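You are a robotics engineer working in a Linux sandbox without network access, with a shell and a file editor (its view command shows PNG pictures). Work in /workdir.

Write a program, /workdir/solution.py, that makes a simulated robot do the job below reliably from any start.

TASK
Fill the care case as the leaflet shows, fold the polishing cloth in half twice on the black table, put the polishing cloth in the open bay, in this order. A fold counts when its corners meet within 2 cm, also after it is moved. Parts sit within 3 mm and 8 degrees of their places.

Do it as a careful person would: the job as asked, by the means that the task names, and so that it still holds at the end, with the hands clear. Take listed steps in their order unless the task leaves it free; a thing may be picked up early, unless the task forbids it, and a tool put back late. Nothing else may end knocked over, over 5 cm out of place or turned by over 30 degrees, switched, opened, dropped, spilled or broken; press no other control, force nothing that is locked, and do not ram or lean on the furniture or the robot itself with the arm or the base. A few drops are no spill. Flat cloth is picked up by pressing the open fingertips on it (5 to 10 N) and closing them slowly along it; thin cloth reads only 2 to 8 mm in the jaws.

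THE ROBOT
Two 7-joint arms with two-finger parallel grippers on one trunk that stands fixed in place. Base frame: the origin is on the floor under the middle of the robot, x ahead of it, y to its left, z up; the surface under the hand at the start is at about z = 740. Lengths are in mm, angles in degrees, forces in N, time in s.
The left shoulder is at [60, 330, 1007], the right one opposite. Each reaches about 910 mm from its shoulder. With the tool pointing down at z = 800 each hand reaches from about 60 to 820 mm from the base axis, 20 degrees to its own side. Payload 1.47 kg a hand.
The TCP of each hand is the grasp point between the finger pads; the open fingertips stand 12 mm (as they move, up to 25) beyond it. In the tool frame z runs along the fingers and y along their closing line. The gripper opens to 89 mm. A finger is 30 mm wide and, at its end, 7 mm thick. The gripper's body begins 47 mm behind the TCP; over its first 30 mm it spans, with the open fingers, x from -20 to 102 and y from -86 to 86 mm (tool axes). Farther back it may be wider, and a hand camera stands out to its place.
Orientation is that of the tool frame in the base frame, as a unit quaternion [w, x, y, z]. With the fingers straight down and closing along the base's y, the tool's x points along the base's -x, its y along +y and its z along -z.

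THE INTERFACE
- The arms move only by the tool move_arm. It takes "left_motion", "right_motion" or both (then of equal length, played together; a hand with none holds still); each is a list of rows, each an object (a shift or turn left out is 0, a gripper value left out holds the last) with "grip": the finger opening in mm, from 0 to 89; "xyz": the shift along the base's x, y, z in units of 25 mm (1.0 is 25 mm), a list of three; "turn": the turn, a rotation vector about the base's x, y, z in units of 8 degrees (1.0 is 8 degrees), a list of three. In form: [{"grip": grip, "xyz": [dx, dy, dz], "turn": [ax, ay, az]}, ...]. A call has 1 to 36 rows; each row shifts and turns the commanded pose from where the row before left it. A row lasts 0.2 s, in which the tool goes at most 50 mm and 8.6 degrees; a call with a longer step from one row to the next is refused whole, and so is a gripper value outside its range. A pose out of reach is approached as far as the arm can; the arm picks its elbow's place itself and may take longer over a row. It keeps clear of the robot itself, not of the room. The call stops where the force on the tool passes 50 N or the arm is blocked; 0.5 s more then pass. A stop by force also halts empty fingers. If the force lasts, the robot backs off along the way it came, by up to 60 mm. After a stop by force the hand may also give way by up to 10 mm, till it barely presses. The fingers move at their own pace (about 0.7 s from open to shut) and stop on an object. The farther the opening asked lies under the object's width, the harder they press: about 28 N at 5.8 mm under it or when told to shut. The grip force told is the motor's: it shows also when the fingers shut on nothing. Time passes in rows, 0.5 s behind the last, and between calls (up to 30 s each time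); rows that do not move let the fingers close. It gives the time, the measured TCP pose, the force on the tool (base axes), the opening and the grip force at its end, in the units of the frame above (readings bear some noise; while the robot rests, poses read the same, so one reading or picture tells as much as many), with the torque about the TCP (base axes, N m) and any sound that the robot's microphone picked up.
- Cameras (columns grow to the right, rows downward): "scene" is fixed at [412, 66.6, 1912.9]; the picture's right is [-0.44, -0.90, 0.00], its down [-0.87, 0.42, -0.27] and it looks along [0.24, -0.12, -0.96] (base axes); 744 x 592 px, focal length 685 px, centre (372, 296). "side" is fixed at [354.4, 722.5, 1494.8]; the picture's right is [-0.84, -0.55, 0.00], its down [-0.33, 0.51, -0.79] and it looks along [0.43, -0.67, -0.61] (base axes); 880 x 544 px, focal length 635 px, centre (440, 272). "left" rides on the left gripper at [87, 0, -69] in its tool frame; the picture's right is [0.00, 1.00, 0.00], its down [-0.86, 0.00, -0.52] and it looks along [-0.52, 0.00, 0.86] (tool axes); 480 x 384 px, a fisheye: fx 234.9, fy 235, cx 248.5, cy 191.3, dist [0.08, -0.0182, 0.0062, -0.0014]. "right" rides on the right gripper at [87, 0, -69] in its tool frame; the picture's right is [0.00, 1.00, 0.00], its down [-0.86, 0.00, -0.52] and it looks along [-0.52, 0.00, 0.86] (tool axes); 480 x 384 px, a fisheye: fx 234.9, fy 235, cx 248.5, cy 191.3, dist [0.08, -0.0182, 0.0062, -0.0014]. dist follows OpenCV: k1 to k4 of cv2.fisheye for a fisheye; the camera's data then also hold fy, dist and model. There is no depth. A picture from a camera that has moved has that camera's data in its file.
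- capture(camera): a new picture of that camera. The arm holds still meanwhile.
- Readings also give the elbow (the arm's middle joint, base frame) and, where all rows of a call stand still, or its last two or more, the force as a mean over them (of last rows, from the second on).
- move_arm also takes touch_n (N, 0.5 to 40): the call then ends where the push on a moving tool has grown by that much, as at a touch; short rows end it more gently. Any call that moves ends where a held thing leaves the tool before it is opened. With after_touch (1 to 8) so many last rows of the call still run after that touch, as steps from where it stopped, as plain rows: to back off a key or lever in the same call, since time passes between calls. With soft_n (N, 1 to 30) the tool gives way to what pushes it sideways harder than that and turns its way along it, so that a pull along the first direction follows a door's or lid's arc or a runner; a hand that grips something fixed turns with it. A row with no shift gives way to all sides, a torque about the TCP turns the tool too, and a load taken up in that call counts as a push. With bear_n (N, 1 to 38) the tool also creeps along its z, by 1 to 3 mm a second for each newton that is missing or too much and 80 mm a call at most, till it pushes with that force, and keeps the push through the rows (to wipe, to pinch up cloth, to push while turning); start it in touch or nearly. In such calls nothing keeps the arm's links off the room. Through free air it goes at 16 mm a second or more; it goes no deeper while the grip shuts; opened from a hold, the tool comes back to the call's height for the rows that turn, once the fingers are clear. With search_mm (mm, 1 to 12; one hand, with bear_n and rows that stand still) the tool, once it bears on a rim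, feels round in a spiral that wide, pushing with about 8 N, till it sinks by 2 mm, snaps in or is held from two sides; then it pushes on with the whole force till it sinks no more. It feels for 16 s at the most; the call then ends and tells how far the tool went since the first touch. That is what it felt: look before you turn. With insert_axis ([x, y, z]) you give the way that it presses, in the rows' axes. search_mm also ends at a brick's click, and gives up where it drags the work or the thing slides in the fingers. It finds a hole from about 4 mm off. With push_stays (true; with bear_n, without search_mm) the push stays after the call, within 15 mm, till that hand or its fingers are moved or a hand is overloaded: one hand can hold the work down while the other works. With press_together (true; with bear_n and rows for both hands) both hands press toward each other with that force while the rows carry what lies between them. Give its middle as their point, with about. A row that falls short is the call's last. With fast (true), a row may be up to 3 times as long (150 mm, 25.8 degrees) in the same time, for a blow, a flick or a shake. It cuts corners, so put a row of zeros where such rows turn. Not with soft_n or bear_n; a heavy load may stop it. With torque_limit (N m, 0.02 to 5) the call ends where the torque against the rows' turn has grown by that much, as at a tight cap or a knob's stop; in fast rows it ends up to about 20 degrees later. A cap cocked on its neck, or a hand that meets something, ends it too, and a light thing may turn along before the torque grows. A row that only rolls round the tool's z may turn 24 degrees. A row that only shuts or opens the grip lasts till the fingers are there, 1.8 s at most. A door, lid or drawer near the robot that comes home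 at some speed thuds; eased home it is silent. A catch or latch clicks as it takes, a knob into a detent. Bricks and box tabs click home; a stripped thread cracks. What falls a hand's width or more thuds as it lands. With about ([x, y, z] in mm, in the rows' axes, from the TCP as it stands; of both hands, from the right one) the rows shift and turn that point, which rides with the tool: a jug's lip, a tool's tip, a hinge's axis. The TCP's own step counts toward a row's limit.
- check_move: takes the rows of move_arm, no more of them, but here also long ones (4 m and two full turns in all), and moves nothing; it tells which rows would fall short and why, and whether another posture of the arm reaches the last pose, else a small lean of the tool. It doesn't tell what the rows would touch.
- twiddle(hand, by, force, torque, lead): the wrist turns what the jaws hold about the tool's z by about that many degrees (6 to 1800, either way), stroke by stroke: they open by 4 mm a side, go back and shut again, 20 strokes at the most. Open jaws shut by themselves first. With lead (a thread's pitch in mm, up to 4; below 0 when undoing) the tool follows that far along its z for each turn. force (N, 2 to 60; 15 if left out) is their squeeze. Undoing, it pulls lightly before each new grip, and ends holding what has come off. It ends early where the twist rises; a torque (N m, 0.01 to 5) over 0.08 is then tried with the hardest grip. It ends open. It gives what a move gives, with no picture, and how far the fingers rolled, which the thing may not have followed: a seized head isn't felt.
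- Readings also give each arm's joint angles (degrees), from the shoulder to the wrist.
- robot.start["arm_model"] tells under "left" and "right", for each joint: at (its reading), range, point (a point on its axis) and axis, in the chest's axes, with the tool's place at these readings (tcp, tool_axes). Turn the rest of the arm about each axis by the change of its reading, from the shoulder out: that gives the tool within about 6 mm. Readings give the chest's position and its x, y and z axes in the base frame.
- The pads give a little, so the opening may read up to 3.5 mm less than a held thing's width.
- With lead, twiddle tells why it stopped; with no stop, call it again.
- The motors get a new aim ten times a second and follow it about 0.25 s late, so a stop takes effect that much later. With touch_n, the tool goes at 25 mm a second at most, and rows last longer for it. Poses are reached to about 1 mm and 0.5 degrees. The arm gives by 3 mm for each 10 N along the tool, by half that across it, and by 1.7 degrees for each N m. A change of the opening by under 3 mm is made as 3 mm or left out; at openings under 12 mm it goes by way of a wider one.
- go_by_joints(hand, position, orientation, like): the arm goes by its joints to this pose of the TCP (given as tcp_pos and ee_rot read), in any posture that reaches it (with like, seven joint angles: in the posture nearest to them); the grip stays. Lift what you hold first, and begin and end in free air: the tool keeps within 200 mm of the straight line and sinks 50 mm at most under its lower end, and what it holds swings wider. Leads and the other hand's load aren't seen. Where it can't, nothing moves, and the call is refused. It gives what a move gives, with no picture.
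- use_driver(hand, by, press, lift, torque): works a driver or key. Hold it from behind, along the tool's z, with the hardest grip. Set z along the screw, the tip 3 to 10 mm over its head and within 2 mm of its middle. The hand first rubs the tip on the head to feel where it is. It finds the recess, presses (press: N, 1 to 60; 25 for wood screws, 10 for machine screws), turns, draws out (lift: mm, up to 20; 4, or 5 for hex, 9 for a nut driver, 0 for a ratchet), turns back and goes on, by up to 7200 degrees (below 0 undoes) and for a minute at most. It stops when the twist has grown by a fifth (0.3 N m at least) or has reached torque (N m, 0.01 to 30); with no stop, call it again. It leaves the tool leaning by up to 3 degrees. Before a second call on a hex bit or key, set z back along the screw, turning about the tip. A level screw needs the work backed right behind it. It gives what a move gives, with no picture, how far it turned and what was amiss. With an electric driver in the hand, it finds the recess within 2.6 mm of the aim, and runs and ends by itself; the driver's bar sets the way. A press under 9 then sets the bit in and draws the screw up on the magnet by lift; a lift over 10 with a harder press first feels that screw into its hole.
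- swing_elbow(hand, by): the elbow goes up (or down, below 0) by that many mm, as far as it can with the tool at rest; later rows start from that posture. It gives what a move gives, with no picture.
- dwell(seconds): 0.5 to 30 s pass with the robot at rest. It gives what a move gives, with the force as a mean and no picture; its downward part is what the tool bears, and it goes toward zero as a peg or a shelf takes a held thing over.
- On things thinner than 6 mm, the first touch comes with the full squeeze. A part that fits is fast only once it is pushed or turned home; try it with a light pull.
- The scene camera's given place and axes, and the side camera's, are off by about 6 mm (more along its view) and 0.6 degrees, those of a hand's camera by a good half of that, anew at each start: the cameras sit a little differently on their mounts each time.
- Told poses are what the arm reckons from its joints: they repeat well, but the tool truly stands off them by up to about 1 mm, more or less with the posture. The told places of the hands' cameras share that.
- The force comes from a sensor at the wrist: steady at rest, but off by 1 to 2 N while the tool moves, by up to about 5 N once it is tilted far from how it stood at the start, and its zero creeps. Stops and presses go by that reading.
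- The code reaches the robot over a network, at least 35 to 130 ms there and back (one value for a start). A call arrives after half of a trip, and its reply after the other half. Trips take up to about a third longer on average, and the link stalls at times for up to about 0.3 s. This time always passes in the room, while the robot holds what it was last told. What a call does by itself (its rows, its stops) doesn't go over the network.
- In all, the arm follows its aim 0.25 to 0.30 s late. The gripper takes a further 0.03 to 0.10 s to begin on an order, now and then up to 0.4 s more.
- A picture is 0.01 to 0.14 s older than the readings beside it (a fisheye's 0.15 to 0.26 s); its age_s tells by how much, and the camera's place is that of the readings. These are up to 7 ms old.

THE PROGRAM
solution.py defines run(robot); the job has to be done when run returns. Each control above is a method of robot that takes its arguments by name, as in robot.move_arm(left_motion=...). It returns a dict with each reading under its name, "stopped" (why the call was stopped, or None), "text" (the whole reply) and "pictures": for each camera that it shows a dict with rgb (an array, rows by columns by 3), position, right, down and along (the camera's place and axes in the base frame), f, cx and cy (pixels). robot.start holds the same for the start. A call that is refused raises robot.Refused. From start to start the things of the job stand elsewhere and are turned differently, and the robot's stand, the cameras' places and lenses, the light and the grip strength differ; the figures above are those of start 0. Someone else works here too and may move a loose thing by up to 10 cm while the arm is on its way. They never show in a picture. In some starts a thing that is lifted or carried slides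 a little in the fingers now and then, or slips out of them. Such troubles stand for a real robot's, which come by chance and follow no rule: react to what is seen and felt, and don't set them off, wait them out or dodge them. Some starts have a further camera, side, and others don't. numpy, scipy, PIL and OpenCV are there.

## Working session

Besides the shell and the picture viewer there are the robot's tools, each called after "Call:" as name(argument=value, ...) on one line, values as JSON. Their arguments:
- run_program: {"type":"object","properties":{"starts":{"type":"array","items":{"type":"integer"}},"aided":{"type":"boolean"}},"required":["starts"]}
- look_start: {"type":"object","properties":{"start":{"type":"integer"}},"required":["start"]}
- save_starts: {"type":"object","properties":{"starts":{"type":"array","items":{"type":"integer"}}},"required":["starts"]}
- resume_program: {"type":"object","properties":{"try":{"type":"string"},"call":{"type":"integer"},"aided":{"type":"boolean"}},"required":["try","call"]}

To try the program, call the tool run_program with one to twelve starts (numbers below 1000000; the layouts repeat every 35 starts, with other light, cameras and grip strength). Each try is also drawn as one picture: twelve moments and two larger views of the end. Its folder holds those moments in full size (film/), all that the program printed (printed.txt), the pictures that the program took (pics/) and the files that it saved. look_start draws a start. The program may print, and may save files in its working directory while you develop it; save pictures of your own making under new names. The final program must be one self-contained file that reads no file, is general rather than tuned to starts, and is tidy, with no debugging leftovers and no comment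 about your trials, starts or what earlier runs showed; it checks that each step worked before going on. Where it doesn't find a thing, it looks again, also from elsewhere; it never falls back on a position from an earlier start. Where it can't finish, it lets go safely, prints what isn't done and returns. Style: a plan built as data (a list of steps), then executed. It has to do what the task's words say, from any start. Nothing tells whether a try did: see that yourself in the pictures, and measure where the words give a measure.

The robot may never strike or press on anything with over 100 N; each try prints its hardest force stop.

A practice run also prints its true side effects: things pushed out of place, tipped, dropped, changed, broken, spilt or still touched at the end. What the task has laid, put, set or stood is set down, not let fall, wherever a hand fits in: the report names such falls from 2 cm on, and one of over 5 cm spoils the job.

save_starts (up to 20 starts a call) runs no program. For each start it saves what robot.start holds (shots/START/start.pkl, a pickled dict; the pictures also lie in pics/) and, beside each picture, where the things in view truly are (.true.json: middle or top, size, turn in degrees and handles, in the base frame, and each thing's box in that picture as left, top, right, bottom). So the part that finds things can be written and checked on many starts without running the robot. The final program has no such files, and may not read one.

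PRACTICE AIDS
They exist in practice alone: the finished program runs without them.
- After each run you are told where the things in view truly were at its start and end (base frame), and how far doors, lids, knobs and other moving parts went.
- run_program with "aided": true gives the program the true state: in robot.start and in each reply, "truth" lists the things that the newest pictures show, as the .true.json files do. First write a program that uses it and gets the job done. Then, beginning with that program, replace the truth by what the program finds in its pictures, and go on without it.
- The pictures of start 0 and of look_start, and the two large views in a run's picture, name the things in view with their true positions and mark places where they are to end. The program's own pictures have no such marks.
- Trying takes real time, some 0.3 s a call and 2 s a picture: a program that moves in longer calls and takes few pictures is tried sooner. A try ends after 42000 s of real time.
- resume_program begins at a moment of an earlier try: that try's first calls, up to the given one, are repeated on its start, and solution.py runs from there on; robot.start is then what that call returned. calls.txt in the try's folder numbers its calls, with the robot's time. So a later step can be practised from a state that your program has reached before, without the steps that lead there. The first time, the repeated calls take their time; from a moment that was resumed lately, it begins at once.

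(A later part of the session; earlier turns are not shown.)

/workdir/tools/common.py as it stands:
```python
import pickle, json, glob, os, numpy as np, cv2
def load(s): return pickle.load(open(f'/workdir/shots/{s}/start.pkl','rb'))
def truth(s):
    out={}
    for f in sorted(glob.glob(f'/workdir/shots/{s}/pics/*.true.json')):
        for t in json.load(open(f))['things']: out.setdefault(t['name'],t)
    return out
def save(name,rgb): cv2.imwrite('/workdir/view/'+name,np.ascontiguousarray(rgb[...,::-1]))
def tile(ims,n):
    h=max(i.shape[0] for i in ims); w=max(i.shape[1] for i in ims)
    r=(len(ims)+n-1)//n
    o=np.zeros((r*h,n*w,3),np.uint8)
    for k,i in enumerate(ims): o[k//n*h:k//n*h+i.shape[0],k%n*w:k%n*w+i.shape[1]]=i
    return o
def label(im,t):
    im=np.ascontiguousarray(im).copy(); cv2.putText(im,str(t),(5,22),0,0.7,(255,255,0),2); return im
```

View /workdir/view/sc0.png

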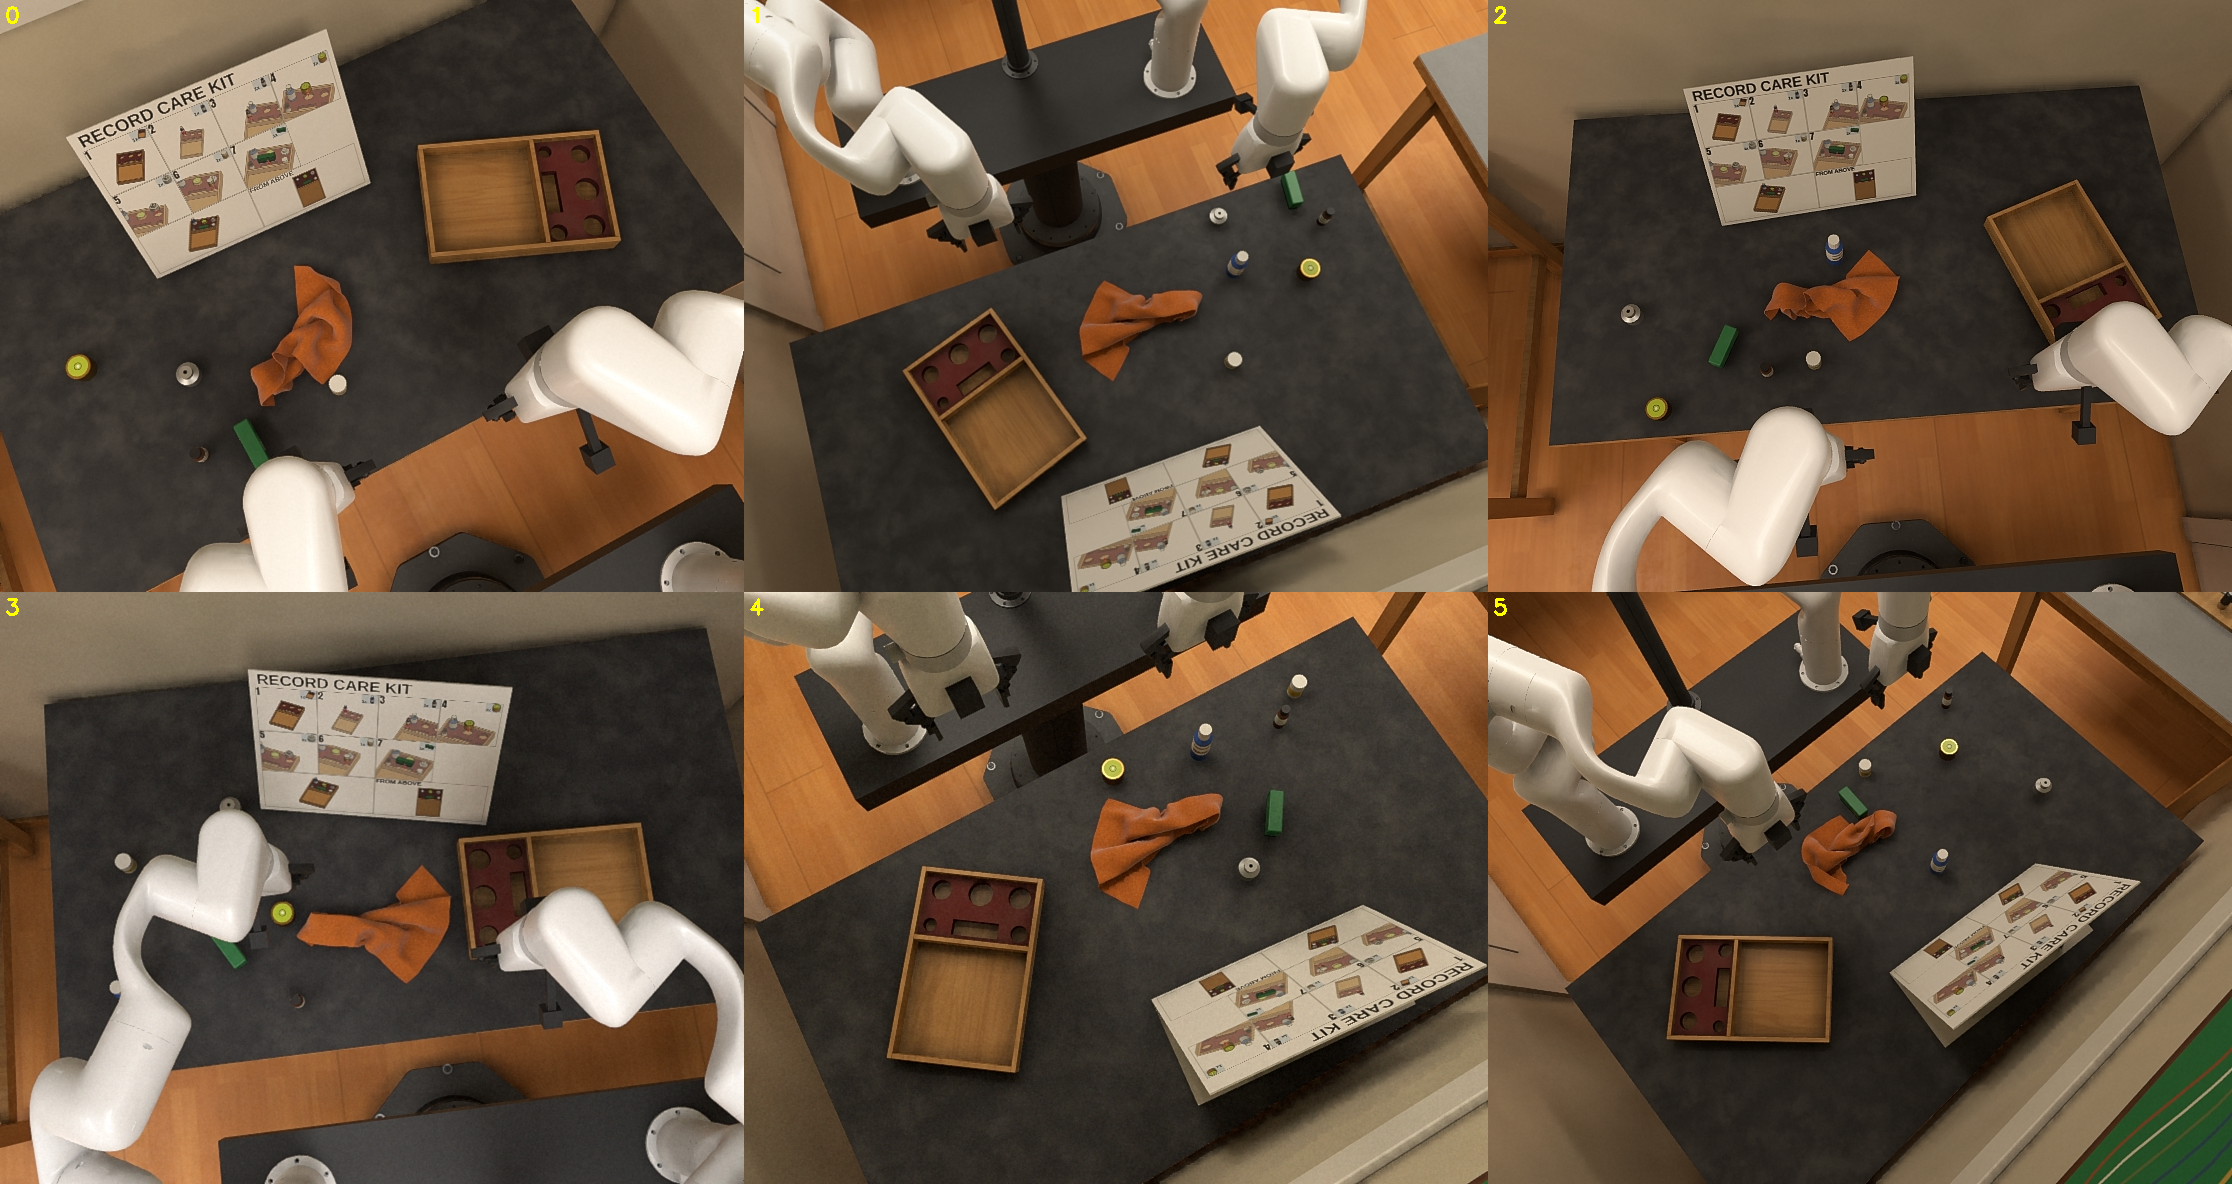

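View /workdir/view/sc6.png

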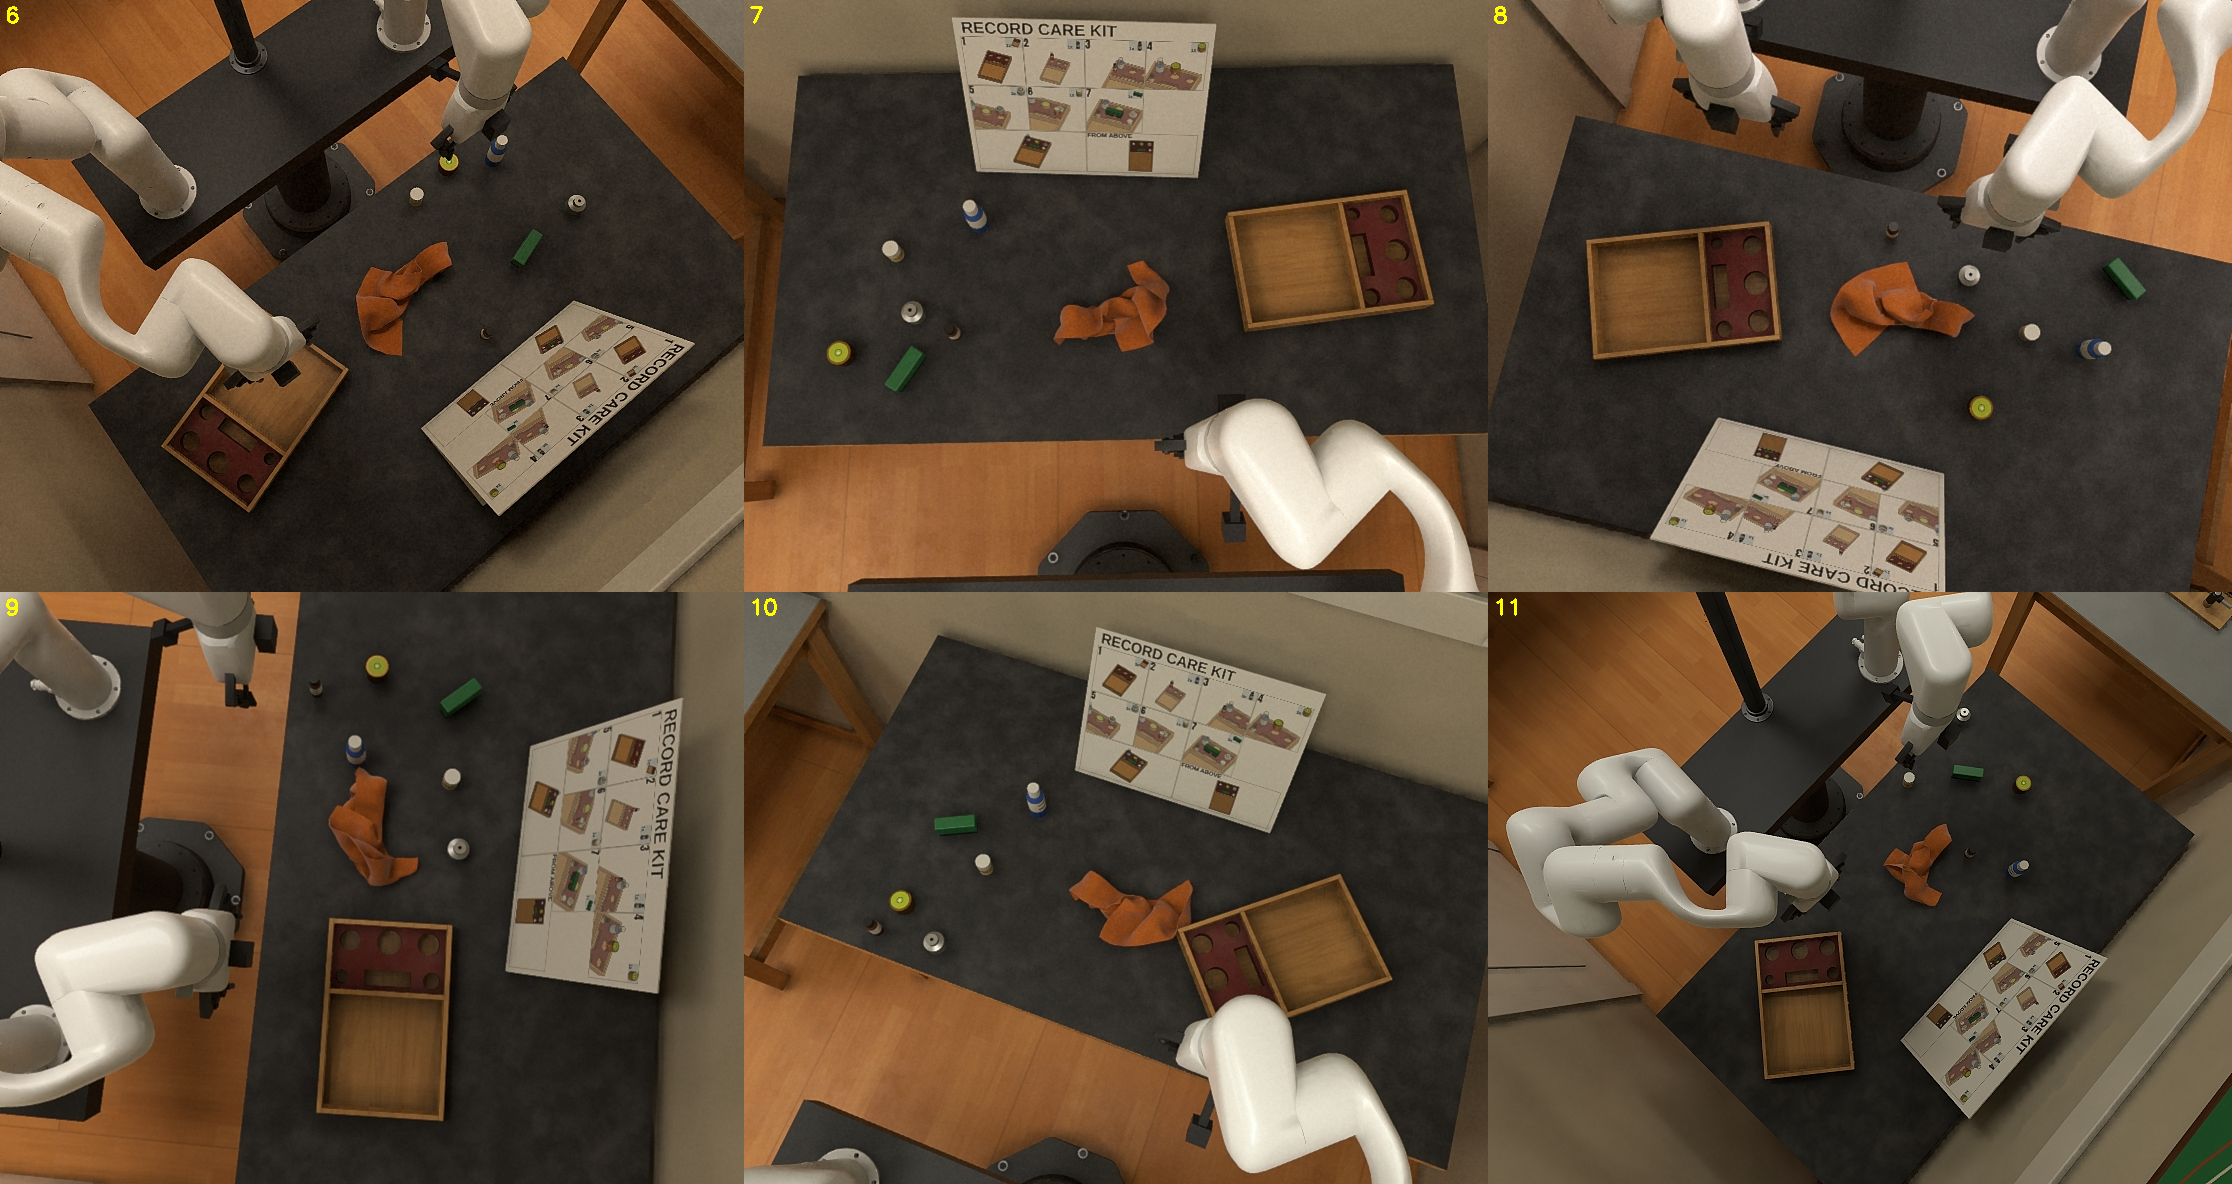

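```bash
cd /workdir/tools; python3 -c "
from common import *
for s in range(40):
    d=load(s); t=truth(s)
    c=t['care case']; cl=t['polishing cloth']; tb=t['black table']; lf=t.get('care kit leaflet',{})
    ps=np.array([t[k]['centre'] for k in t if k in('groove wash bottle','stylus drops vial','bubble level','singles adapter','tip putty pot','groove brush')])
    print(s,len(d['pictures']),'tab',tb['top'],tb['yaw'],'case',c['centre'][:2],c['yaw'],'cloth',cl['centre'][:2],cl['lies_open'],'parts',len(ps),ps.min(0)[:2],ps.max(0)[:2],'lf',lf.get('centre'),lf.get('yaw'), [k for k in t if t[k].get('tilt',0)], 'L',d['left_tcp_pos'],'R',d['right_tcp_pos'])
print(set(k for s in range(40) for k in truth(s)))
"
python3 -c "
from common import *
a=load(7)['pictures']['scene']['rgb'][10:185,200:480]
save('a.png',cv2.resize(a,None,fx=6,fy=6,interpolation=cv2.INTER_CUBIC))
"
```

```text
0 4 tab [800.0, -70.0, 740.0] -90.0 case [758.0, -396.0] 158.0 cloth [684.0, 67.0] 0.24 parts 6 [469.  40.] [817. 415.] lf None None [] L [442.9, 134.6, 1013.0] R [430.6, -171.0, 1056.4]
1 4 tab [750.0, -20.0, 740.0] -90.0 case [668.0, -293.0] 107.0 cloth [600.0, 55.0] 0.3 parts 6 [443. 194.] [752. 510.] lf None None [] L [466.9, 308.7, 991.7] R [429.8, -172.7, 1022.2]
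2 4 tab [800.0, 30.0, 740.0] -90.0 case [714.0, -365.0] 110.0 cloth [689.0, 132.0] 0.27 parts 6 [491. 114.] [781. 526.] lf None None [] L [354.0, 167.7, 1093.6] R [456.0, -208.6, 1004.4]
3 4 tab [650.0, 80.0, 740.0] -90.0 case [523.0, -184.0] -2.0 cloth [500.0, 155.0] 0.3 parts 6 [383. 299.] [752. 592.] lf [801.0, 107.0, 873.0] -101.0 [] L [545.9, 316.3, 1001.2] R [388.0, -50.4, 1081.9]
4 4 tab [650.0, -70.0, 740.0] -90.0 case [553.0, -411.0] 54.0 cloth [500.0, 5.0] 0.3 parts 6 [356. -14.] [640. 381.] lf None None [] L [377.5, 103.9, 1088.0] R [328.1, -213.3, 1124.0]
5 4 tab [650.0, 30.0, 740.0] -90.0 case [571.0, -311.0] 137.0 cloth [463.0, 67.0] 0.25 parts 6 [344. 131.] [664. 494.] lf None None [] L [382.5, 259.4, 1063.6] R [451.6, -101.4, 1037.8]
6 4 tab [700.0, -70.0, 740.0] -90.0 case [561.0, -441.0] -163.0 cloth [547.0, -52.0] 0.26 parts 6 [391.  19.] [728. 353.] lf None None [] L [436.2, 155.3, 1008.4] R [543.7, -324.9, 997.7]
7 4 tab [750.0, -20.0, 740.0] -90.0 case [704.0, -376.0] -173.0 cloth [613.0, 9.0] 0.2 parts 6 [518. 260.] [792. 495.] lf None None [] L [349.5, 606.8, 1037.3] R [372.1, -120.0, 1068.2]
8 4 tab [750.0, 80.0, 740.0] -90.0 case [673.0, -273.0] 19.0 cloth [617.0, 133.0] 0.26 parts 6 [472.  73.] [759. 507.] lf None None [] L [492.3, 207.3, 1000.6] R [430.2, -171.7, 1048.1]
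9 4 tab [800.0, 30.0, 740.0] -90.0 case [677.0, -228.0] 2.0 cloth [614.0, 101.0] 0.19 parts 6 [494.  80.] [782. 407.] lf None None [] L [430.7, 271.3, 1007.5] R [442.7, -132.6, 995.0]
10 4 tab [800.0, 30.0, 740.0] -90.0 case [697.0, -252.0] 40.0 cloth [688.0, 42.0] 0.24 parts 6 [485. 291.] [827. 482.] lf None None [] L [312.0, 641.3, 1055.2] R [434.1, -161.2, 1066.1]
11 4 tab [650.0, -120.0, 740.0] -90.0 case [546.0, -489.0] 49.0 cloth [524.0, -28.0] 0.21 parts 6 [337.  79.] [716. 358.] lf None None [] L [383.0, 79.5, 1079.2] R [421.3, -276.0, 1023.8]
12 4 tab [700.0, -70.0, 740.0] -90.0 case [628.0, -441.0] 173.0 cloth [557.0, -46.0] 0.22 parts 6 [397. 136.] [726. 457.] lf None None [] L [468.6, 645.4, 1016.0] R [400.3, -231.7, 1047.6]
13 4 tab [700.0, 30.0, 740.0] -90.0 case [631.0, -365.0] -139.0 cloth [602.0, 91.0] 0.28 parts 6 [397. 112.] [671. 499.] lf None None [] L [352.6, 603.4, 1029.9] R [429.7, -171.7, 1025.4]
14 4 tab [700.0, -120.0, 740.0] -90.0 case [563.0, -368.0] -73.0 cloth [550.0, -45.0] 0.3 parts 6 [492.  33.] [684. 306.] lf None None [] L [485.4, 622.6, 1027.4] R [405.1, -223.8, 1028.7]
15 4 tab [800.0, -20.0, 740.0] -90.0 case [739.0, -316.0] -87.0 cloth [635.0, 50.0] 0.22 parts 6 [522. 150.] [745. 500.] lf None None [] L [425.4, 182.4, 1040.5] R [433.6, -163.0, 1071.6]
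16 4 tab [700.0, -20.0, 740.0] -90.0 case [647.0, -325.0] -101.0 cloth [547.0, 35.0] 0.29 parts 6 [424. 151.] [661. 410.] lf [841.0, 114.0, 873.0] -93.0 [] L [458.0, 214.5, 1036.7] R [431.4, -169.2, 1071.1]
17 4 tab [750.0, 80.0, 740.0] -90.0 case [609.0, -255.0] -159.0 cloth [560.0, 131.0] 0.28 parts 6 [452. 216.] [828. 575.] lf None None [] L [286.4, 660.0, 1020.8] R [517.8, -82.4, 1048.9]
18 4 tab [700.0, 30.0, 740.0] -90.0 case [626.0, -256.0] -55.0 cloth [549.0, 130.0] 0.21 parts 6 [435. 224.] [780. 488.] lf None None [] L [409.1, 216.4, 1050.7] R [450.3, -106.9, 1007.3]
19 4 tab [750.0, -120.0, 740.0] -90.0 case [640.0, -454.0] -2.0 cloth [578.0, -32.0] 0.21 parts 6 [464.  57.] [743. 311.] lf None None [] L [399.8, 542.7, 1067.9] R [374.3, -272.4, 1089.3]
20 4 tab [650.0, -70.0, 740.0] -90.0 case [650.0, -338.0] -173.0 cloth [497.0, -10.0] 0.26 parts 6 [377. -18.] [721. 368.] lf None None [] L [442.6, 134.9, 1042.8] R [428.2, -176.6, 1037.4]
21 4 tab [700.0, -120.0, 740.0] -90.0 case [668.0, -547.0] 53.0 cloth [569.0, -120.0] 0.28 parts 6 [421.   3.] [687. 399.] lf None None [] L [512.5, 103.3, 1012.1] R [392.8, -245.5, 1094.0]
22 4 tab [650.0, -70.0, 740.0] -90.0 case [528.0, -340.0] 113.0 cloth [500.0, 5.0] 0.3 parts 6 [348. 120.] [728. 475.] lf [857.0, -135.0, 873.0] -93.0 [] L [459.4, 657.1, 1015.7] R [491.4, -304.5, 1019.9]
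23 4 tab [750.0, -20.0, 740.0] -90.0 case [642.0, -293.0] 134.0 cloth [623.0, 68.0] 0.29 parts 6 [524. 133.] [802. 424.] lf None None [] L [349.4, 606.5, 997.8] R [433.8, -162.3, 1044.9]
24 4 tab [650.0, 30.0, 740.0] -90.0 case [541.0, -327.0] 5.0 cloth [541.0, 145.0] 0.25 parts 6 [326. 259.] [744. 473.] lf None None [] L [447.6, 291.4, 1040.4] R [442.7, -135.2, 1001.3]
25 4 tab [750.0, 80.0, 740.0] -90.0 case [588.0, -273.0] -160.0 cloth [611.0, 134.0] 0.21 parts 6 [430. 195.] [867. 502.] lf None None [] L [313.7, 639.8, 1033.4] R [441.7, -136.0, 1041.2]
26 4 tab [750.0, -70.0, 740.0] -90.0 case [670.0, -384.0] -116.0 cloth [600.0, 5.0] 0.3 parts 6 [469.  27.] [777. 263.] lf None None [] L [582.7, 222.9, 988.0] R [499.8, -276.5, 1002.1]
27 4 tab [750.0, 30.0, 740.0] -90.0 case [667.0, -274.0] -9.0 cloth [600.0, 105.0] 0.3 parts 6 [519. 239.] [811. 399.] lf None None [] L [456.8, 261.8, 1044.4] R [431.7, -167.1, 1019.3]
28 4 tab [700.0, -20.0, 740.0] -90.0 case [576.0, -267.0] -78.0 cloth [573.0, 91.0] 0.21 parts 6 [448.  40.] [738. 465.] lf None None [] L [436.1, 155.1, 1043.0] R [573.5, -288.3, 1003.9]
29 4 tab [550.0, -120.0, 740.0] -90.0 case [455.0, -385.0] -103.0 cloth [374.0, -26.0] 0.24 parts 6 [276. 169.] [680. 406.] lf [757.0, -151.0, 873.0] -91.0 [] L [446.8, 121.3, 1009.6] R [414.2, -206.3, 1024.9]
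30 4 tab [700.0, -70.0, 740.0] -90.0 case [574.0, -408.0] 21.0 cloth [559.0, -13.0] 0.2 parts 6 [414.   0.] [698. 416.] lf None None [] L [438.1, 150.0, 987.4] R [571.6, -339.0, 1034.3]
31 4 tab [750.0, -70.0, 740.0] -90.0 case [632.0, -393.0] 153.0 cloth [600.0, 5.0] 0.3 parts 6 [451. -60.] [702. 453.] lf None None [] L [434.0, 160.5, 1053.8] R [449.4, -205.7, 1078.6]
32 4 tab [750.0, -20.0, 740.0] -90.0 case [673.0, -401.0] 47.0 cloth [565.0, -15.0] 0.27 parts 6 [462.  71.] [754. 471.] lf None None [] L [460.2, 655.9, 1028.2] R [473.5, -245.9, 1017.8]
33 4 tab [700.0, -70.0, 740.0] -90.0 case [603.0, -344.0] -175.0 cloth [521.0, -25.0] 0.24 parts 6 [428.  94.] [770. 342.] lf None None [] L [418.0, 198.7, 1085.1] R [417.3, -199.5, 1069.1]
34 4 tab [800.0, -70.0, 740.0] -90.0 case [657.0, -374.0] 146.0 cloth [647.0, 14.0] 0.26 parts 6 [494.  34.] [832. 431.] lf None None [] L [453.4, 664.1, 1016.1] R [421.6, -192.5, 1043.5]
35 4 tab [800.0, -70.0, 740.0] -90.0 case [758.0, -396.0] 158.0 cloth [684.0, 67.0] 0.24 parts 6 [469.  40.] [817. 415.] lf None None [] L [461.5, 654.6, 1025.8] R [430.4, -170.4, 1004.8]
36 4 tab [750.0, -20.0, 740.0] -90.0 case [668.0, -293.0] 107.0 cloth [600.0, 55.0] 0.3 parts 6 [443. 194.] [752. 510.] lf None None [] L [395.2, 240.9, 1063.6] R [427.8, -176.7, 1071.9]
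37 4 tab [800.0, 30.0, 740.0] -90.0 case [714.0, -365.0] 110.0 cloth [689.0, 132.0] 0.27 parts 6 [491. 114.] [781. 526.] lf None None [] L [428.7, 175.5, 1040.4] R [479.3, -216.4, 997.7]
38 4 tab [650.0, 80.0, 740.0] -90.0 case [523.0, -184.0] -2.0 cloth [500.0, 155.0] 0.3 parts 6 [383. 299.] [752. 592.] lf None None [] L [291.8, 657.0, 1083.9] R [445.1, -126.2, 1017.6]
39 4 tab [650.0, -70.0, 740.0] -90.0 case [553.0, -411.0] 54.0 cloth [500.0, 5.0] 0.3 parts 6 [356. -14.] [640. 382.] lf None None [] L [365.4, 140.2, 1083.9] R [346.8, -181.9, 1107.7]
{'tip putty pot', 'care kit leaflet', 'bubble level', 'groove wash bottle', 'stylus drops vial', 'groove brush', 'care case', 'open bay', 'black table', 'polishing cloth', 'singles adapter'}
```

View /workdir/view/a.png

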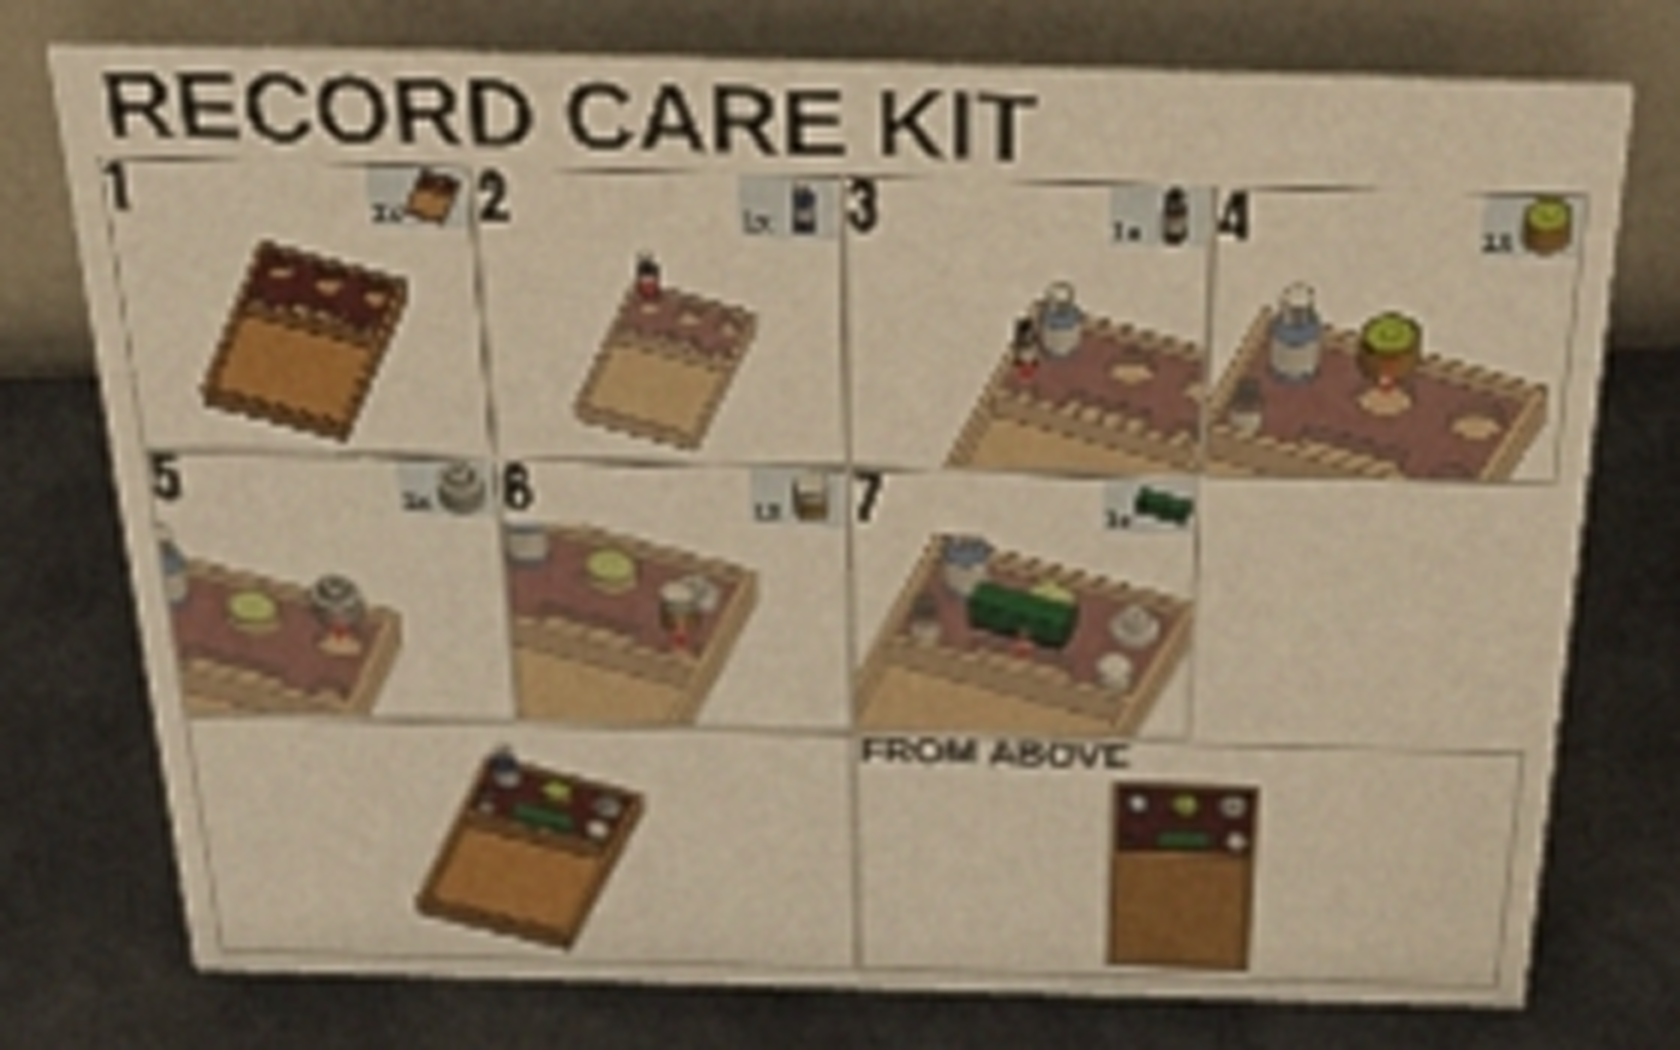

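```bash
cd /workdir
cat > solution.py <<'E'
import numpy as np, time, os, sys
from scipy.spatial.transform import Rotation as Rot

def rot_of(q): return Rot.from_quat([q[1],q[2],q[3],q[0]])
def down(yaw): return Rot.from_euler('z',yaw,degrees=True)*Rot.from_quat([0,1,0,0])
class A:
    def __init__(s,robot): s.r=robot; s.st=robot.start
    def go(s,h,p,R=None,grip=None,step=45,**kw):
        p0=np.array(s.st[h+'_tcp_pos']); R0=rot_of(s.st[h+'_ee_rot'])
        d=np.array(p)-p0; w=(R*R0.inv()).as_rotvec(degrees=True) if R is not None else np.zeros(3)
        n=int(max(1,np.ceil(np.linalg.norm(d)/step),np.ceil(np.linalg.norm(w)/8)))
        rows=[{'xyz':list(d/n/25),'turn':list(w/n/8)} for _ in range(n)]
        if grip is not None:
            for r in rows: r['grip']=grip
        t=time.time()
        s.st=s.r.move_arm(**{h+'_motion':rows},**kw)
        print('go',h,p,n,'->',s.st[h+'_tcp_pos'],s.st[h+'_force'],s.st[h+'_finger_gap'],s.st['stopped'],s.st['time'],'real',round(time.time()-t,2),list(s.st['pictures']))
        return s.st
def run(robot):
    print(os.getcwd(),sys.version,os.listdir('.'),[m for m in dir(robot) if not m.startswith('_')])
    print(robot.start['truth'])
    a=A(robot)
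    T={t['name']:t for t in robot.start['truth']}
    c=T['care case']['centre']; cl=T['polishing cloth']['centre']
    r=a.go('right',[c[0]-60,c[1]-60,900],down(0)); print(r['text']); print(list(r))
    t=time.time(); r=robot.capture(camera='right'); print(time.time()-t, r['text'], list(r)); print(r['truth'])
    print(robot.check_move(right_motion=[{'xyz':[4,0,0]},{'xyz':[4,0,0]},{'xyz':[4,0,0]}]))
    a.go('left',[cl[0]-20,cl[1],880],down(0)); robot.capture(camera='left')
    a.go('left',[500,400,880],down(0))
    for g in (89,70,50,30,15,0):
        a.go('left',[500,400,780],down(0),grip=g)
        robot.dwell(seconds=0.5)
        r=a.go('left',[500,400,740],down(0),step=3,touch_n=3); 
        robot.capture(camera='left')
    print(r['text'])
    a.go('left',[500,400,900],down(0))
    robot.capture(camera='scene')
E
```

```text
(no output)
```

Call:
run_program(starts=[0], aided=true)

```text
start 0: the program ran to its end; ended at 38 s after 32 calls; force stops 0; side effects: none; picture: runs/003_start0/film.png
truly, at the start (base frame, mm): care case middle [758.0, -396.0, 760.0], turned 158.0 degrees; groove wash bottle middle [469.0, 211.0, 789.0], turned 116.0 degrees; stylus drops vial middle [594.0, 289.0, 770.0], turned -48.0 degrees; bubble level middle [817.0, 415.0, 756.0], turned 175.0 degrees; singles adapter middle [726.0, 257.0, 759.0], turned -72.0 degrees; tip putty pot middle [594.0, 40.0, 760.0], turned -169.0 degrees; groove brush middle [570.0, 207.0, 759.0], turned 5.0 degrees; polishing cloth middle [684.0, 67.0, 761.0], its own corners [[615.0, 151.0, 741.0], [677.0, 60.0, 741.0], [824.0, 16.0, 746.0], [610.0, 63.0, 743.0]], 24% lying open; black table top [800.0, -70.0, 740.0], turned -90.0 degrees; open bay top [781.0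, -339.0, 748.0], turned 158.0 degrees
truly, at the end (base frame, mm): care case middle [758.0, -396.0, 760.0], turned 158.0 degrees; groove wash bottle middle [469.0, 211.0, 789.0], turned 116.0 degrees; stylus drops vial middle [594.0, 289.0, 770.0], turned -48.0 degrees; bubble level middle [817.0, 415.0, 756.0], turned 175.0 degrees; singles adapter middle [726.0, 257.0, 759.0], turned -72.0 degrees; tip putty pot middle [594.0, 40.0, 760.0], turned -169.0 degrees; groove brush middle [570.0, 207.0, 759.0], turned 5.0 degrees; polishing cloth middle [684.0, 67.0, 761.0], its own corners [[615.0, 151.0, 741.0], [677.0, 60.0, 741.0], [824.0, 16.0, 746.0], [610.0, 63.0, 743.0]], 24% lying open; black table top [800.0, -70.0, 740.0], turned -90.0 degrees; open bay top [781.0, -339.0, 748.0], turned 158.0 degrees
he commanded pose now lies on the row's line, as far along as the tool got 18.7 real 5.49 []
go left [500, 400, 780] 1 -> [499.6, 400.3, 779.4] [0.0, 0.1, 0.1] 50.0 None 20.1 real 2.71 []
go left [500, 400, 740] 14 -> [499.4, 400.7, 762.9] [0.0, 0.3, 0.5] 50.0 stopped in row 8 (left hand): the force on the tool changed by as much as was asked; the commanded pose now lies on the row's line, as far along as the tool got 23.3 real 3.71 []
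go left [500, 400, 780] 1 -> [499.3, 399.3, 779.3] [0.0, 0.1, 0.0] 29.9 None 24.1 real 1.42 []
go left [500, 400, 740] 14 -> [499.5, 400.1, 764.8] [0.1, 0.1, 0.3] 29.9 stopped in row 7 (left hand): the force on the tool changed by as much as was asked; the commanded pose now lies on the row's line, as far along as the tool got 27.2 real 3.9 []
go left [500, 400, 780] 1 -> [500.7, 399.3, 779.7] [-0.1, 0.1, -0.2] 15.0 None 28.7 real 2.88 []
go left [500, 400, 740] 14 -> [499.8, 399.8, 764.8] [-0.3, 0.4, 1.2] 15.0 stopped in row 7 (left hand): the force on the tool changed by as much as was asked; the commanded pose now lies on the row's line, as far along as the tool got 31.7 real 4.01 []
go left [500, 400, 780] 1 -> [500.9, 399.7, 780.3] [0.0, 0.1, 0.0] 0.0 None 33.1 real 3.67 []
go left [500, 400, 740] 14 -> [500.1, 399.3, 764.1] [-0.2, 0.0, 0.4] 0.0 stopped in row 7 (left hand): the force on the tool changed by as much as was asked; the commanded pose now lies on the row's line, as far along as the tool got 36.2 real 5.33 []
time: 36.2
left_tcp_pos: [500.1, 399.3, 764.1]
left_ee_rot: [0.0, -0.002, 1.0, 0.0]
left_force: [-0.2, 0.0, 0.4]
left_wrist_torque: [0.0, -0.03, 0.01]
left_finger_gap: 0.0
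left_finger_force: 23.3
left_joint angles: [-66.5, 31.0, 56.2, 131.3, -43.2, 38.7, -158.1]
left_elbow: [170.1, 474.0, 1243.2]
right_tcp_pos: [697.2, -455.9, 900.1]
right_ee_rot: [0.0, 0.001, 1.0, 0.0]
right_force: [-0.2, -0.3, -0.3]
right_wrist_torque: [0.04, -0.03, 0.0]
right_finger_gap: 88.7
right_finger_force: 0.1
right_joint angles: [136.1, -52.9, -123.2, 69.9, -43.0, 78.3, -170.5]
right_elbow: [271.0, -472.9, 1161.0]
left joints allow a turn about the tool's z of: [30.0, -360.0]
chest position: [-0.1, -0.1, 1007.1]
chest axes: [[1.0, 0.0, 0.0], [0.0, 1.0, 0.0], [0.0, 0.0, 1.0]]
stopped in row 7 (left hand): the force on the tool changed by as much as was asked; the commanded pose now lies on the row's line, as far along as the tool got
go left [500, 400, 900] 4 -> [500.4, 400.4, 900.3] [0.1, 0.2, -0.3] 0.0 None 37.7 real 3.19 []
```

```bash
cd /workdir; ls runs runs/003_start0 runs/003_start0/pics runs/003_start0/film; cut -c1-900 runs/003_start0/printed.txt | head -70; head -8 runs/003_start0/calls.txt | cut -c1-200
```

```text
runs:
003_start0

runs/003_start0:
calls.txt
film
film.png
pics
printed.txt
solution.py

runs/003_start0/film:
00_0s.png
01_5s.png
02_5s.png
03_13s.png
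04_19s.png
05_24s.png
06_24s.png
07_30s.png
08_36s.png
09_38s.png
10_38s.png
11_38s.png

runs/003_start0/pics:
000_left.json
000_left.png
000_right.json
000_right.png
000_scene.json
000_scene.png
000_side.json
000_side.png
002_right.json
002_right.png
006_left.json
006_left.png
012_left.json
012_left.png
017_left.json
017_left.png
021_left.json
021_left.png
026_left.json
026_left.png
031_left.json
031_left.png
036_left.json
036_left.png
038_scene.json
038_scene.png
/workdir/runs/003_start0 3.13.15 (main, Aug  5 2026, 12:25:43) [GCC 15.3.0] ['.link', 'solution.py', 'printed.txt', 'pics'] ['Refused', 'start']
[{'name': 'care case', 'centre': [758.0, -396.0, 760.0], 'size': [216.0, 332.0, 40.0], 'yaw': 158.0, 'tilt': 0, 'foot_top_z': [740.0, 780.0]}, {'name': 'groove wash bottle', 'centre': [469.0, 211.0, 789.0], 'size': [34.0, 34.0, 98.0], 'yaw': 116.0, 'tilt': 0, 'foot_top_z': [740.0, 838.0]}, {'name': 'stylus drops vial', 'centre': [594.0, 289.0, 770.0], 'size': [22.0, 22.0, 60.0], 'yaw': -48.0, 'tilt': 0, 'foot_top_z': [740.0, 800.0]}, {'name': 'bubble level', 'centre': [817.0, 415.0, 756.0], 'size': [42.0, 42.0, 32.0], 'yaw': 175.0, 'tilt': 0, 'foot_top_z': [740.0, 772.0]}, {'name': 'singles adapter', 'centre': [726.0, 257.0, 759.0], 'size': [38.0, 38.0, 38.0], 'yaw': -72.0, 'tilt': 0, 'foot_top_z': [740.0, 778.0]}, {'name': 'tip putty pot', 'centre': [594.0, 40.0, 760.0], 'size': [28.0, 28.0, 40.0], 'yaw': -169.0, 'tilt': 0, 'foot_top_z': [740.0, 780.0]}, {'name': 'groove brush', 'centre
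go right [698.0, -456.0, 900] 10 -> [697.5, -456.4, 900.2] [0.2, 0.3, 0.0] 88.7 None 2.6 real 6.94 []
time: 2.6
left_tcp_pos: [442.9, 134.6, 1013.1]
left_ee_rot: [0.0, 0.0, 1.0, 0.0]
left_force: [0.1, -0.1, 0.0]
left_wrist_torque: [0.01, 0.0, 0.0]
left_finger_gap: 88.7
left_finger_force: 0.0
left_joint angles: [41.0, -9.3, -13.0, 119.1, -2.3, 70.0, -151.0]
left_elbow: [70.0, 337.2, 1303.9]
right_tcp_pos: [697.5, -456.4, 900.2]
right_ee_rot: [-0.001, 0.001, 1.0, 0.001]
right_force: [0.2, 0.3, 0.0]
right_wrist_torque: [-0.04, 0.02, 0.0]
right_finger_gap: 88.7
right_finger_force: 0.1
right_joint angles: [136.3, -53.0, -123.4, 69.4, -42.8, 78.5, -170.8]
right_elbow: [272.2, -472.0, 1159.9]
right joints allow a turn about the tool's z of: [360.0, -10.0]
chest position: [-0.1, -0.1, 1007.1]
chest axes: [[1.0, 0.0, 0.0], [0.0, 1.0, 0.0], [0.0, 0.0, 1.0]]
['stopped', 'text', 'time', 'left_tcp_pos', 'left_ee_rot', 'left_force', 'left_wrist_torque', 'left_finger_gap', 'left_finger_force', 'left_joint angles', 'left_elbow', 'right_tcp_pos', 'right_ee_rot', 'right_force', 'right_wrist_torque', 'right_finger_gap', 'right_finger_force', 'right_joint angles', 'right_elbow', "right joints allow a turn about the tool's z of", 'chest position', 'chest axes', 'truth', 'pictures']
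1.1290409564971924 taken ['stopped', 'text', 'taken', 'truth', 'pictures']
[{'name': 'care case', 'centre': [758.0, -396.0, 760.0], 'size': [216.0, 332.0, 40.0], 'yaw': 158.0, 'tilt': 0, 'foot_top_z': [740.0, 780.0]}, {'name': 'groove wash bottle', 'centre': [469.0, 211.0, 789.0], 'size': [34.0, 34.0, 98.0], 'yaw': 116.0, 'tilt': 0, 'foot_top_z': [740.0, 838.0]}, {'name': 'stylus drops vial', 'centre': [594.0, 289.0, 770.0], 'size': [22.0, 22.0, 60.0], 'yaw': -48.0, 'tilt': 0, 'foot_top_z': [740.0, 800.0]}, {'name': 'bubble level', 'centre': [817.0, 415.0, 756.0], 'size': [42.0, 42.0, 32.0], 'yaw': 175.0, 'tilt': 0, 'foot_top_z': [740.0, 772.0]}, {'name': 'singles adapter', 'centre': [726.0, 257.0, 759.0], 'size': [38.0, 38.0, 38.0], 'yaw': -72.0, 'tilt': 0, 'foot_top_z': [740.0, 778.0]}, {'name': 'tip putty pot', 'centre': [594.0, 40.0, 760.0], 'size': [28.0, 28.0, 40.0], 'yaw': -169.0, 'tilt': 0, 'foot_top_z': [740.0, 780.0]}, {'name': 'groove brush', 'centre
{'stopped': None, 'text': 'right hand would fall short: row 1, 2, 3 (row 1: joint 7 at its end (1 is at the shoulder); short by 45.0 mm and 0.0 degrees; no clear posture reaches the last pose from here)', 'right hand would fall short': 'row 1, 2, 3 (row 1: joint 7 at its end (1 is at the shoulder); short by 45.0 mm and 0.0 degrees; no clear posture reaches the last pose from here)', 'truth': [{'name': 'care case', 'centre': [758.0, -396.0, 760.0], 'size': [216.0, 332.0, 40.0], 'yaw': 158.0, 'tilt': 0, 'foot_top_z': [740.0, 780.0]}, {'name': 'groove wash bottle', 'centre': [469.0, 211.0, 789.0], 'size': [34.0, 34.0, 98.0], 'yaw': 116.0, 'tilt': 0, 'foot_top_z': [740.0, 838.0]}, {'name': 'stylus drops vial', 'centre': [594.0, 289.0, 770.0], 'size': [22.0, 22.0, 60.0], 'yaw': -48.0, 'tilt': 0, 'foot_top_z': [740.0, 800.0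]}, {'name': 'bubble level', 'centre': [817.0, 415.0, 756.0], 'size': [
go left [664.0, 67.0, 880] 6 -> [664.9, 66.9, 881.3] [0.1, 0.2, 0.2] 88.7 None 5.3 real 4.85 []
go left [500, 400, 880] 9 -> [500.3, 397.9, 880.9] [0.3, -0.3, 0.4] 88.7 None 7.9 real 6.09 []
go left [500, 400, 780] 3 -> [499.6, 401.6, 779.6] [0.2, -0.1, 0.2] 88.7 None 9.2 real 2.64 []
go left [500, 400, 740] 14 -> [499.6, 400.5, 752.0] [0.0, 0.1, 0.0] 88.7 stopped in row 12 (left hand): the force on the tool changed by as much as was asked; the commanded pose now lies on the row's line, as far along as the tool got 13.2 real 5.59 []
go left [500, 400, 780] 1 -> [500.0, 400.5, 778.5] [0.4, -0.2, -0.1] 70.0 None 15.4 real 3.93 []
go left [500, 400, 740] 13 -> [500.5, 400.2, 758.3] [0.0, 0.4, 0.8] 70.0 stopped in row 9 (left hand): the force on the tool changed by as much as was asked; the commanded pose now lies on the row's line, as far along as the tool got 18.7 real 5.49 []
go left [500, 400, 780] 1 -> [499.6, 400.3, 779.4] [0.0, 0.1, 0.1] 50.0 None 20.1 real 2.71 []
go left [500, 400, 740] 14 -> [499.4, 400.7, 762.9] [0.0, 0.3, 0.5] 50.0 stopped in row 8 (left hand): the force on the tool changed by as much as was asked; the commanded pose now lies on the row's line, as far along as the tool got 23.3 real 3.71 []
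go left [500, 400, 780] 1 -> [499.3, 399.3, 779.3] [0.0, 0.1, 0.0] 29.9 None 24.1 real 1.42 []
go left [500, 400, 740] 14 -> [499.5, 400.1, 764.8] [0.1, 0.1, 0.3] 29.9 stopped in row 7 (left hand): the force on the tool changed by as much as was asked; the commanded pose now lies on the row's line, as far along as the tool got 27.2 real 3.9 []
go left [500, 400, 780] 1 -> [500.7, 399.3, 779.7] [-0.1, 0.1, -0.2] 15.0 None 28.7 real 2.88 []
go left [500, 400, 740] 14 -> [499.8, 399.8, 764.8] [-0.3, 0.4, 1.2] 15.0 stopped in row 7 (left hand): the force on the tool changed by as much as was asked; the commanded pose now lies on the row's line, as far along as the tool got 31.7 real 4.01 []
go left [500, 400, 780] 1 -> [500.9, 399.7, 780.3] [0.0, 0.1, 0.0] 0.0 None 33.1 real 3.67 []
go left [500, 400, 740] 14 -> [500.1, 399.3, 764.1] [-0.2, 0.0, 0.4] 0.0 stopped in row 7 (left hand): the force on the tool changed by as much as was asked; the commanded pose now lies on the row's line, as far along as the tool got 36.2 real 5.33 []
time: 36.2
left_tcp_pos: [500.1, 399.3, 764.1]
left_ee_rot: [0.0, -0.002, 1.0, 0.0]
left_force: [-0.2, 0.0, 0.4]
left_wrist_torque: [0.0, -0.03, 0.01]
left_finger_gap: 0.0
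left_finger_force: 23.3
left_joint angles: [-66.5, 31.0, 56.2, 131.3, -43.2, 38.7, -158.1]
left_elbow: [170.1, 474.0, 1243.2]
right_tcp_pos: [697.2, -455.9, 900.1]
right_ee_rot: [0.0, 0.001, 1.0, 0.0]
right_force: [-0.2, -0.3, -0.3]
right_wrist_torque: [0.04, -0.03, 0.0]
right_finger_gap: 88.7
right_finger_force: 0.1
right_joint angles: [136.1, -52.9, -123.2, 69.9, -43.0, 78.3, -170.5]
right_elbow: [271.0, -472.9, 1161.0]
left joints allow a turn about the tool's z of: [30.0, -360.0]
chest position: [-0.1, -0.1, 1007.1]
chest axes: [[1.0, 0.0, 0.0], [0.0, 1.0, 0.0], [0.0, 0.0, 1.0]]
stopped in row 7 (left hand): the force on the tool changed by as much as was asked; the commanded pose now lies on the row's line, as far along as the tool got
go left [500, 400, 900] 4 -> [500.4, 400.4, 900.3] [0.1, 0.2, -0.3] 0.0 None 37.7 real 3.19 []
1 2.6 s move_arm
2 2.7 s capture
3 2.7 s check_move
4 5.3 s move_arm
5 5.3 s capture
6 7.9 s move_arm
7 9.2 s move_arm
8 10.3 s dwell
```

```bash
cd /workdir/runs/003_start0/pics; python3 -c "
import sys; sys.path.insert(0,'/workdir/tools')
from common import *
ims=[cv2.imread(f)[...,::-1] for f in ['002_right.png','006_left.png','012_left.png','036_left.png']]
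save('a.png',tile([cv2.resize(i,None,fx=2,fy=2,interpolation=cv2.INTER_CUBIC) for i in ims],2))"
```

```text
(no output)
```

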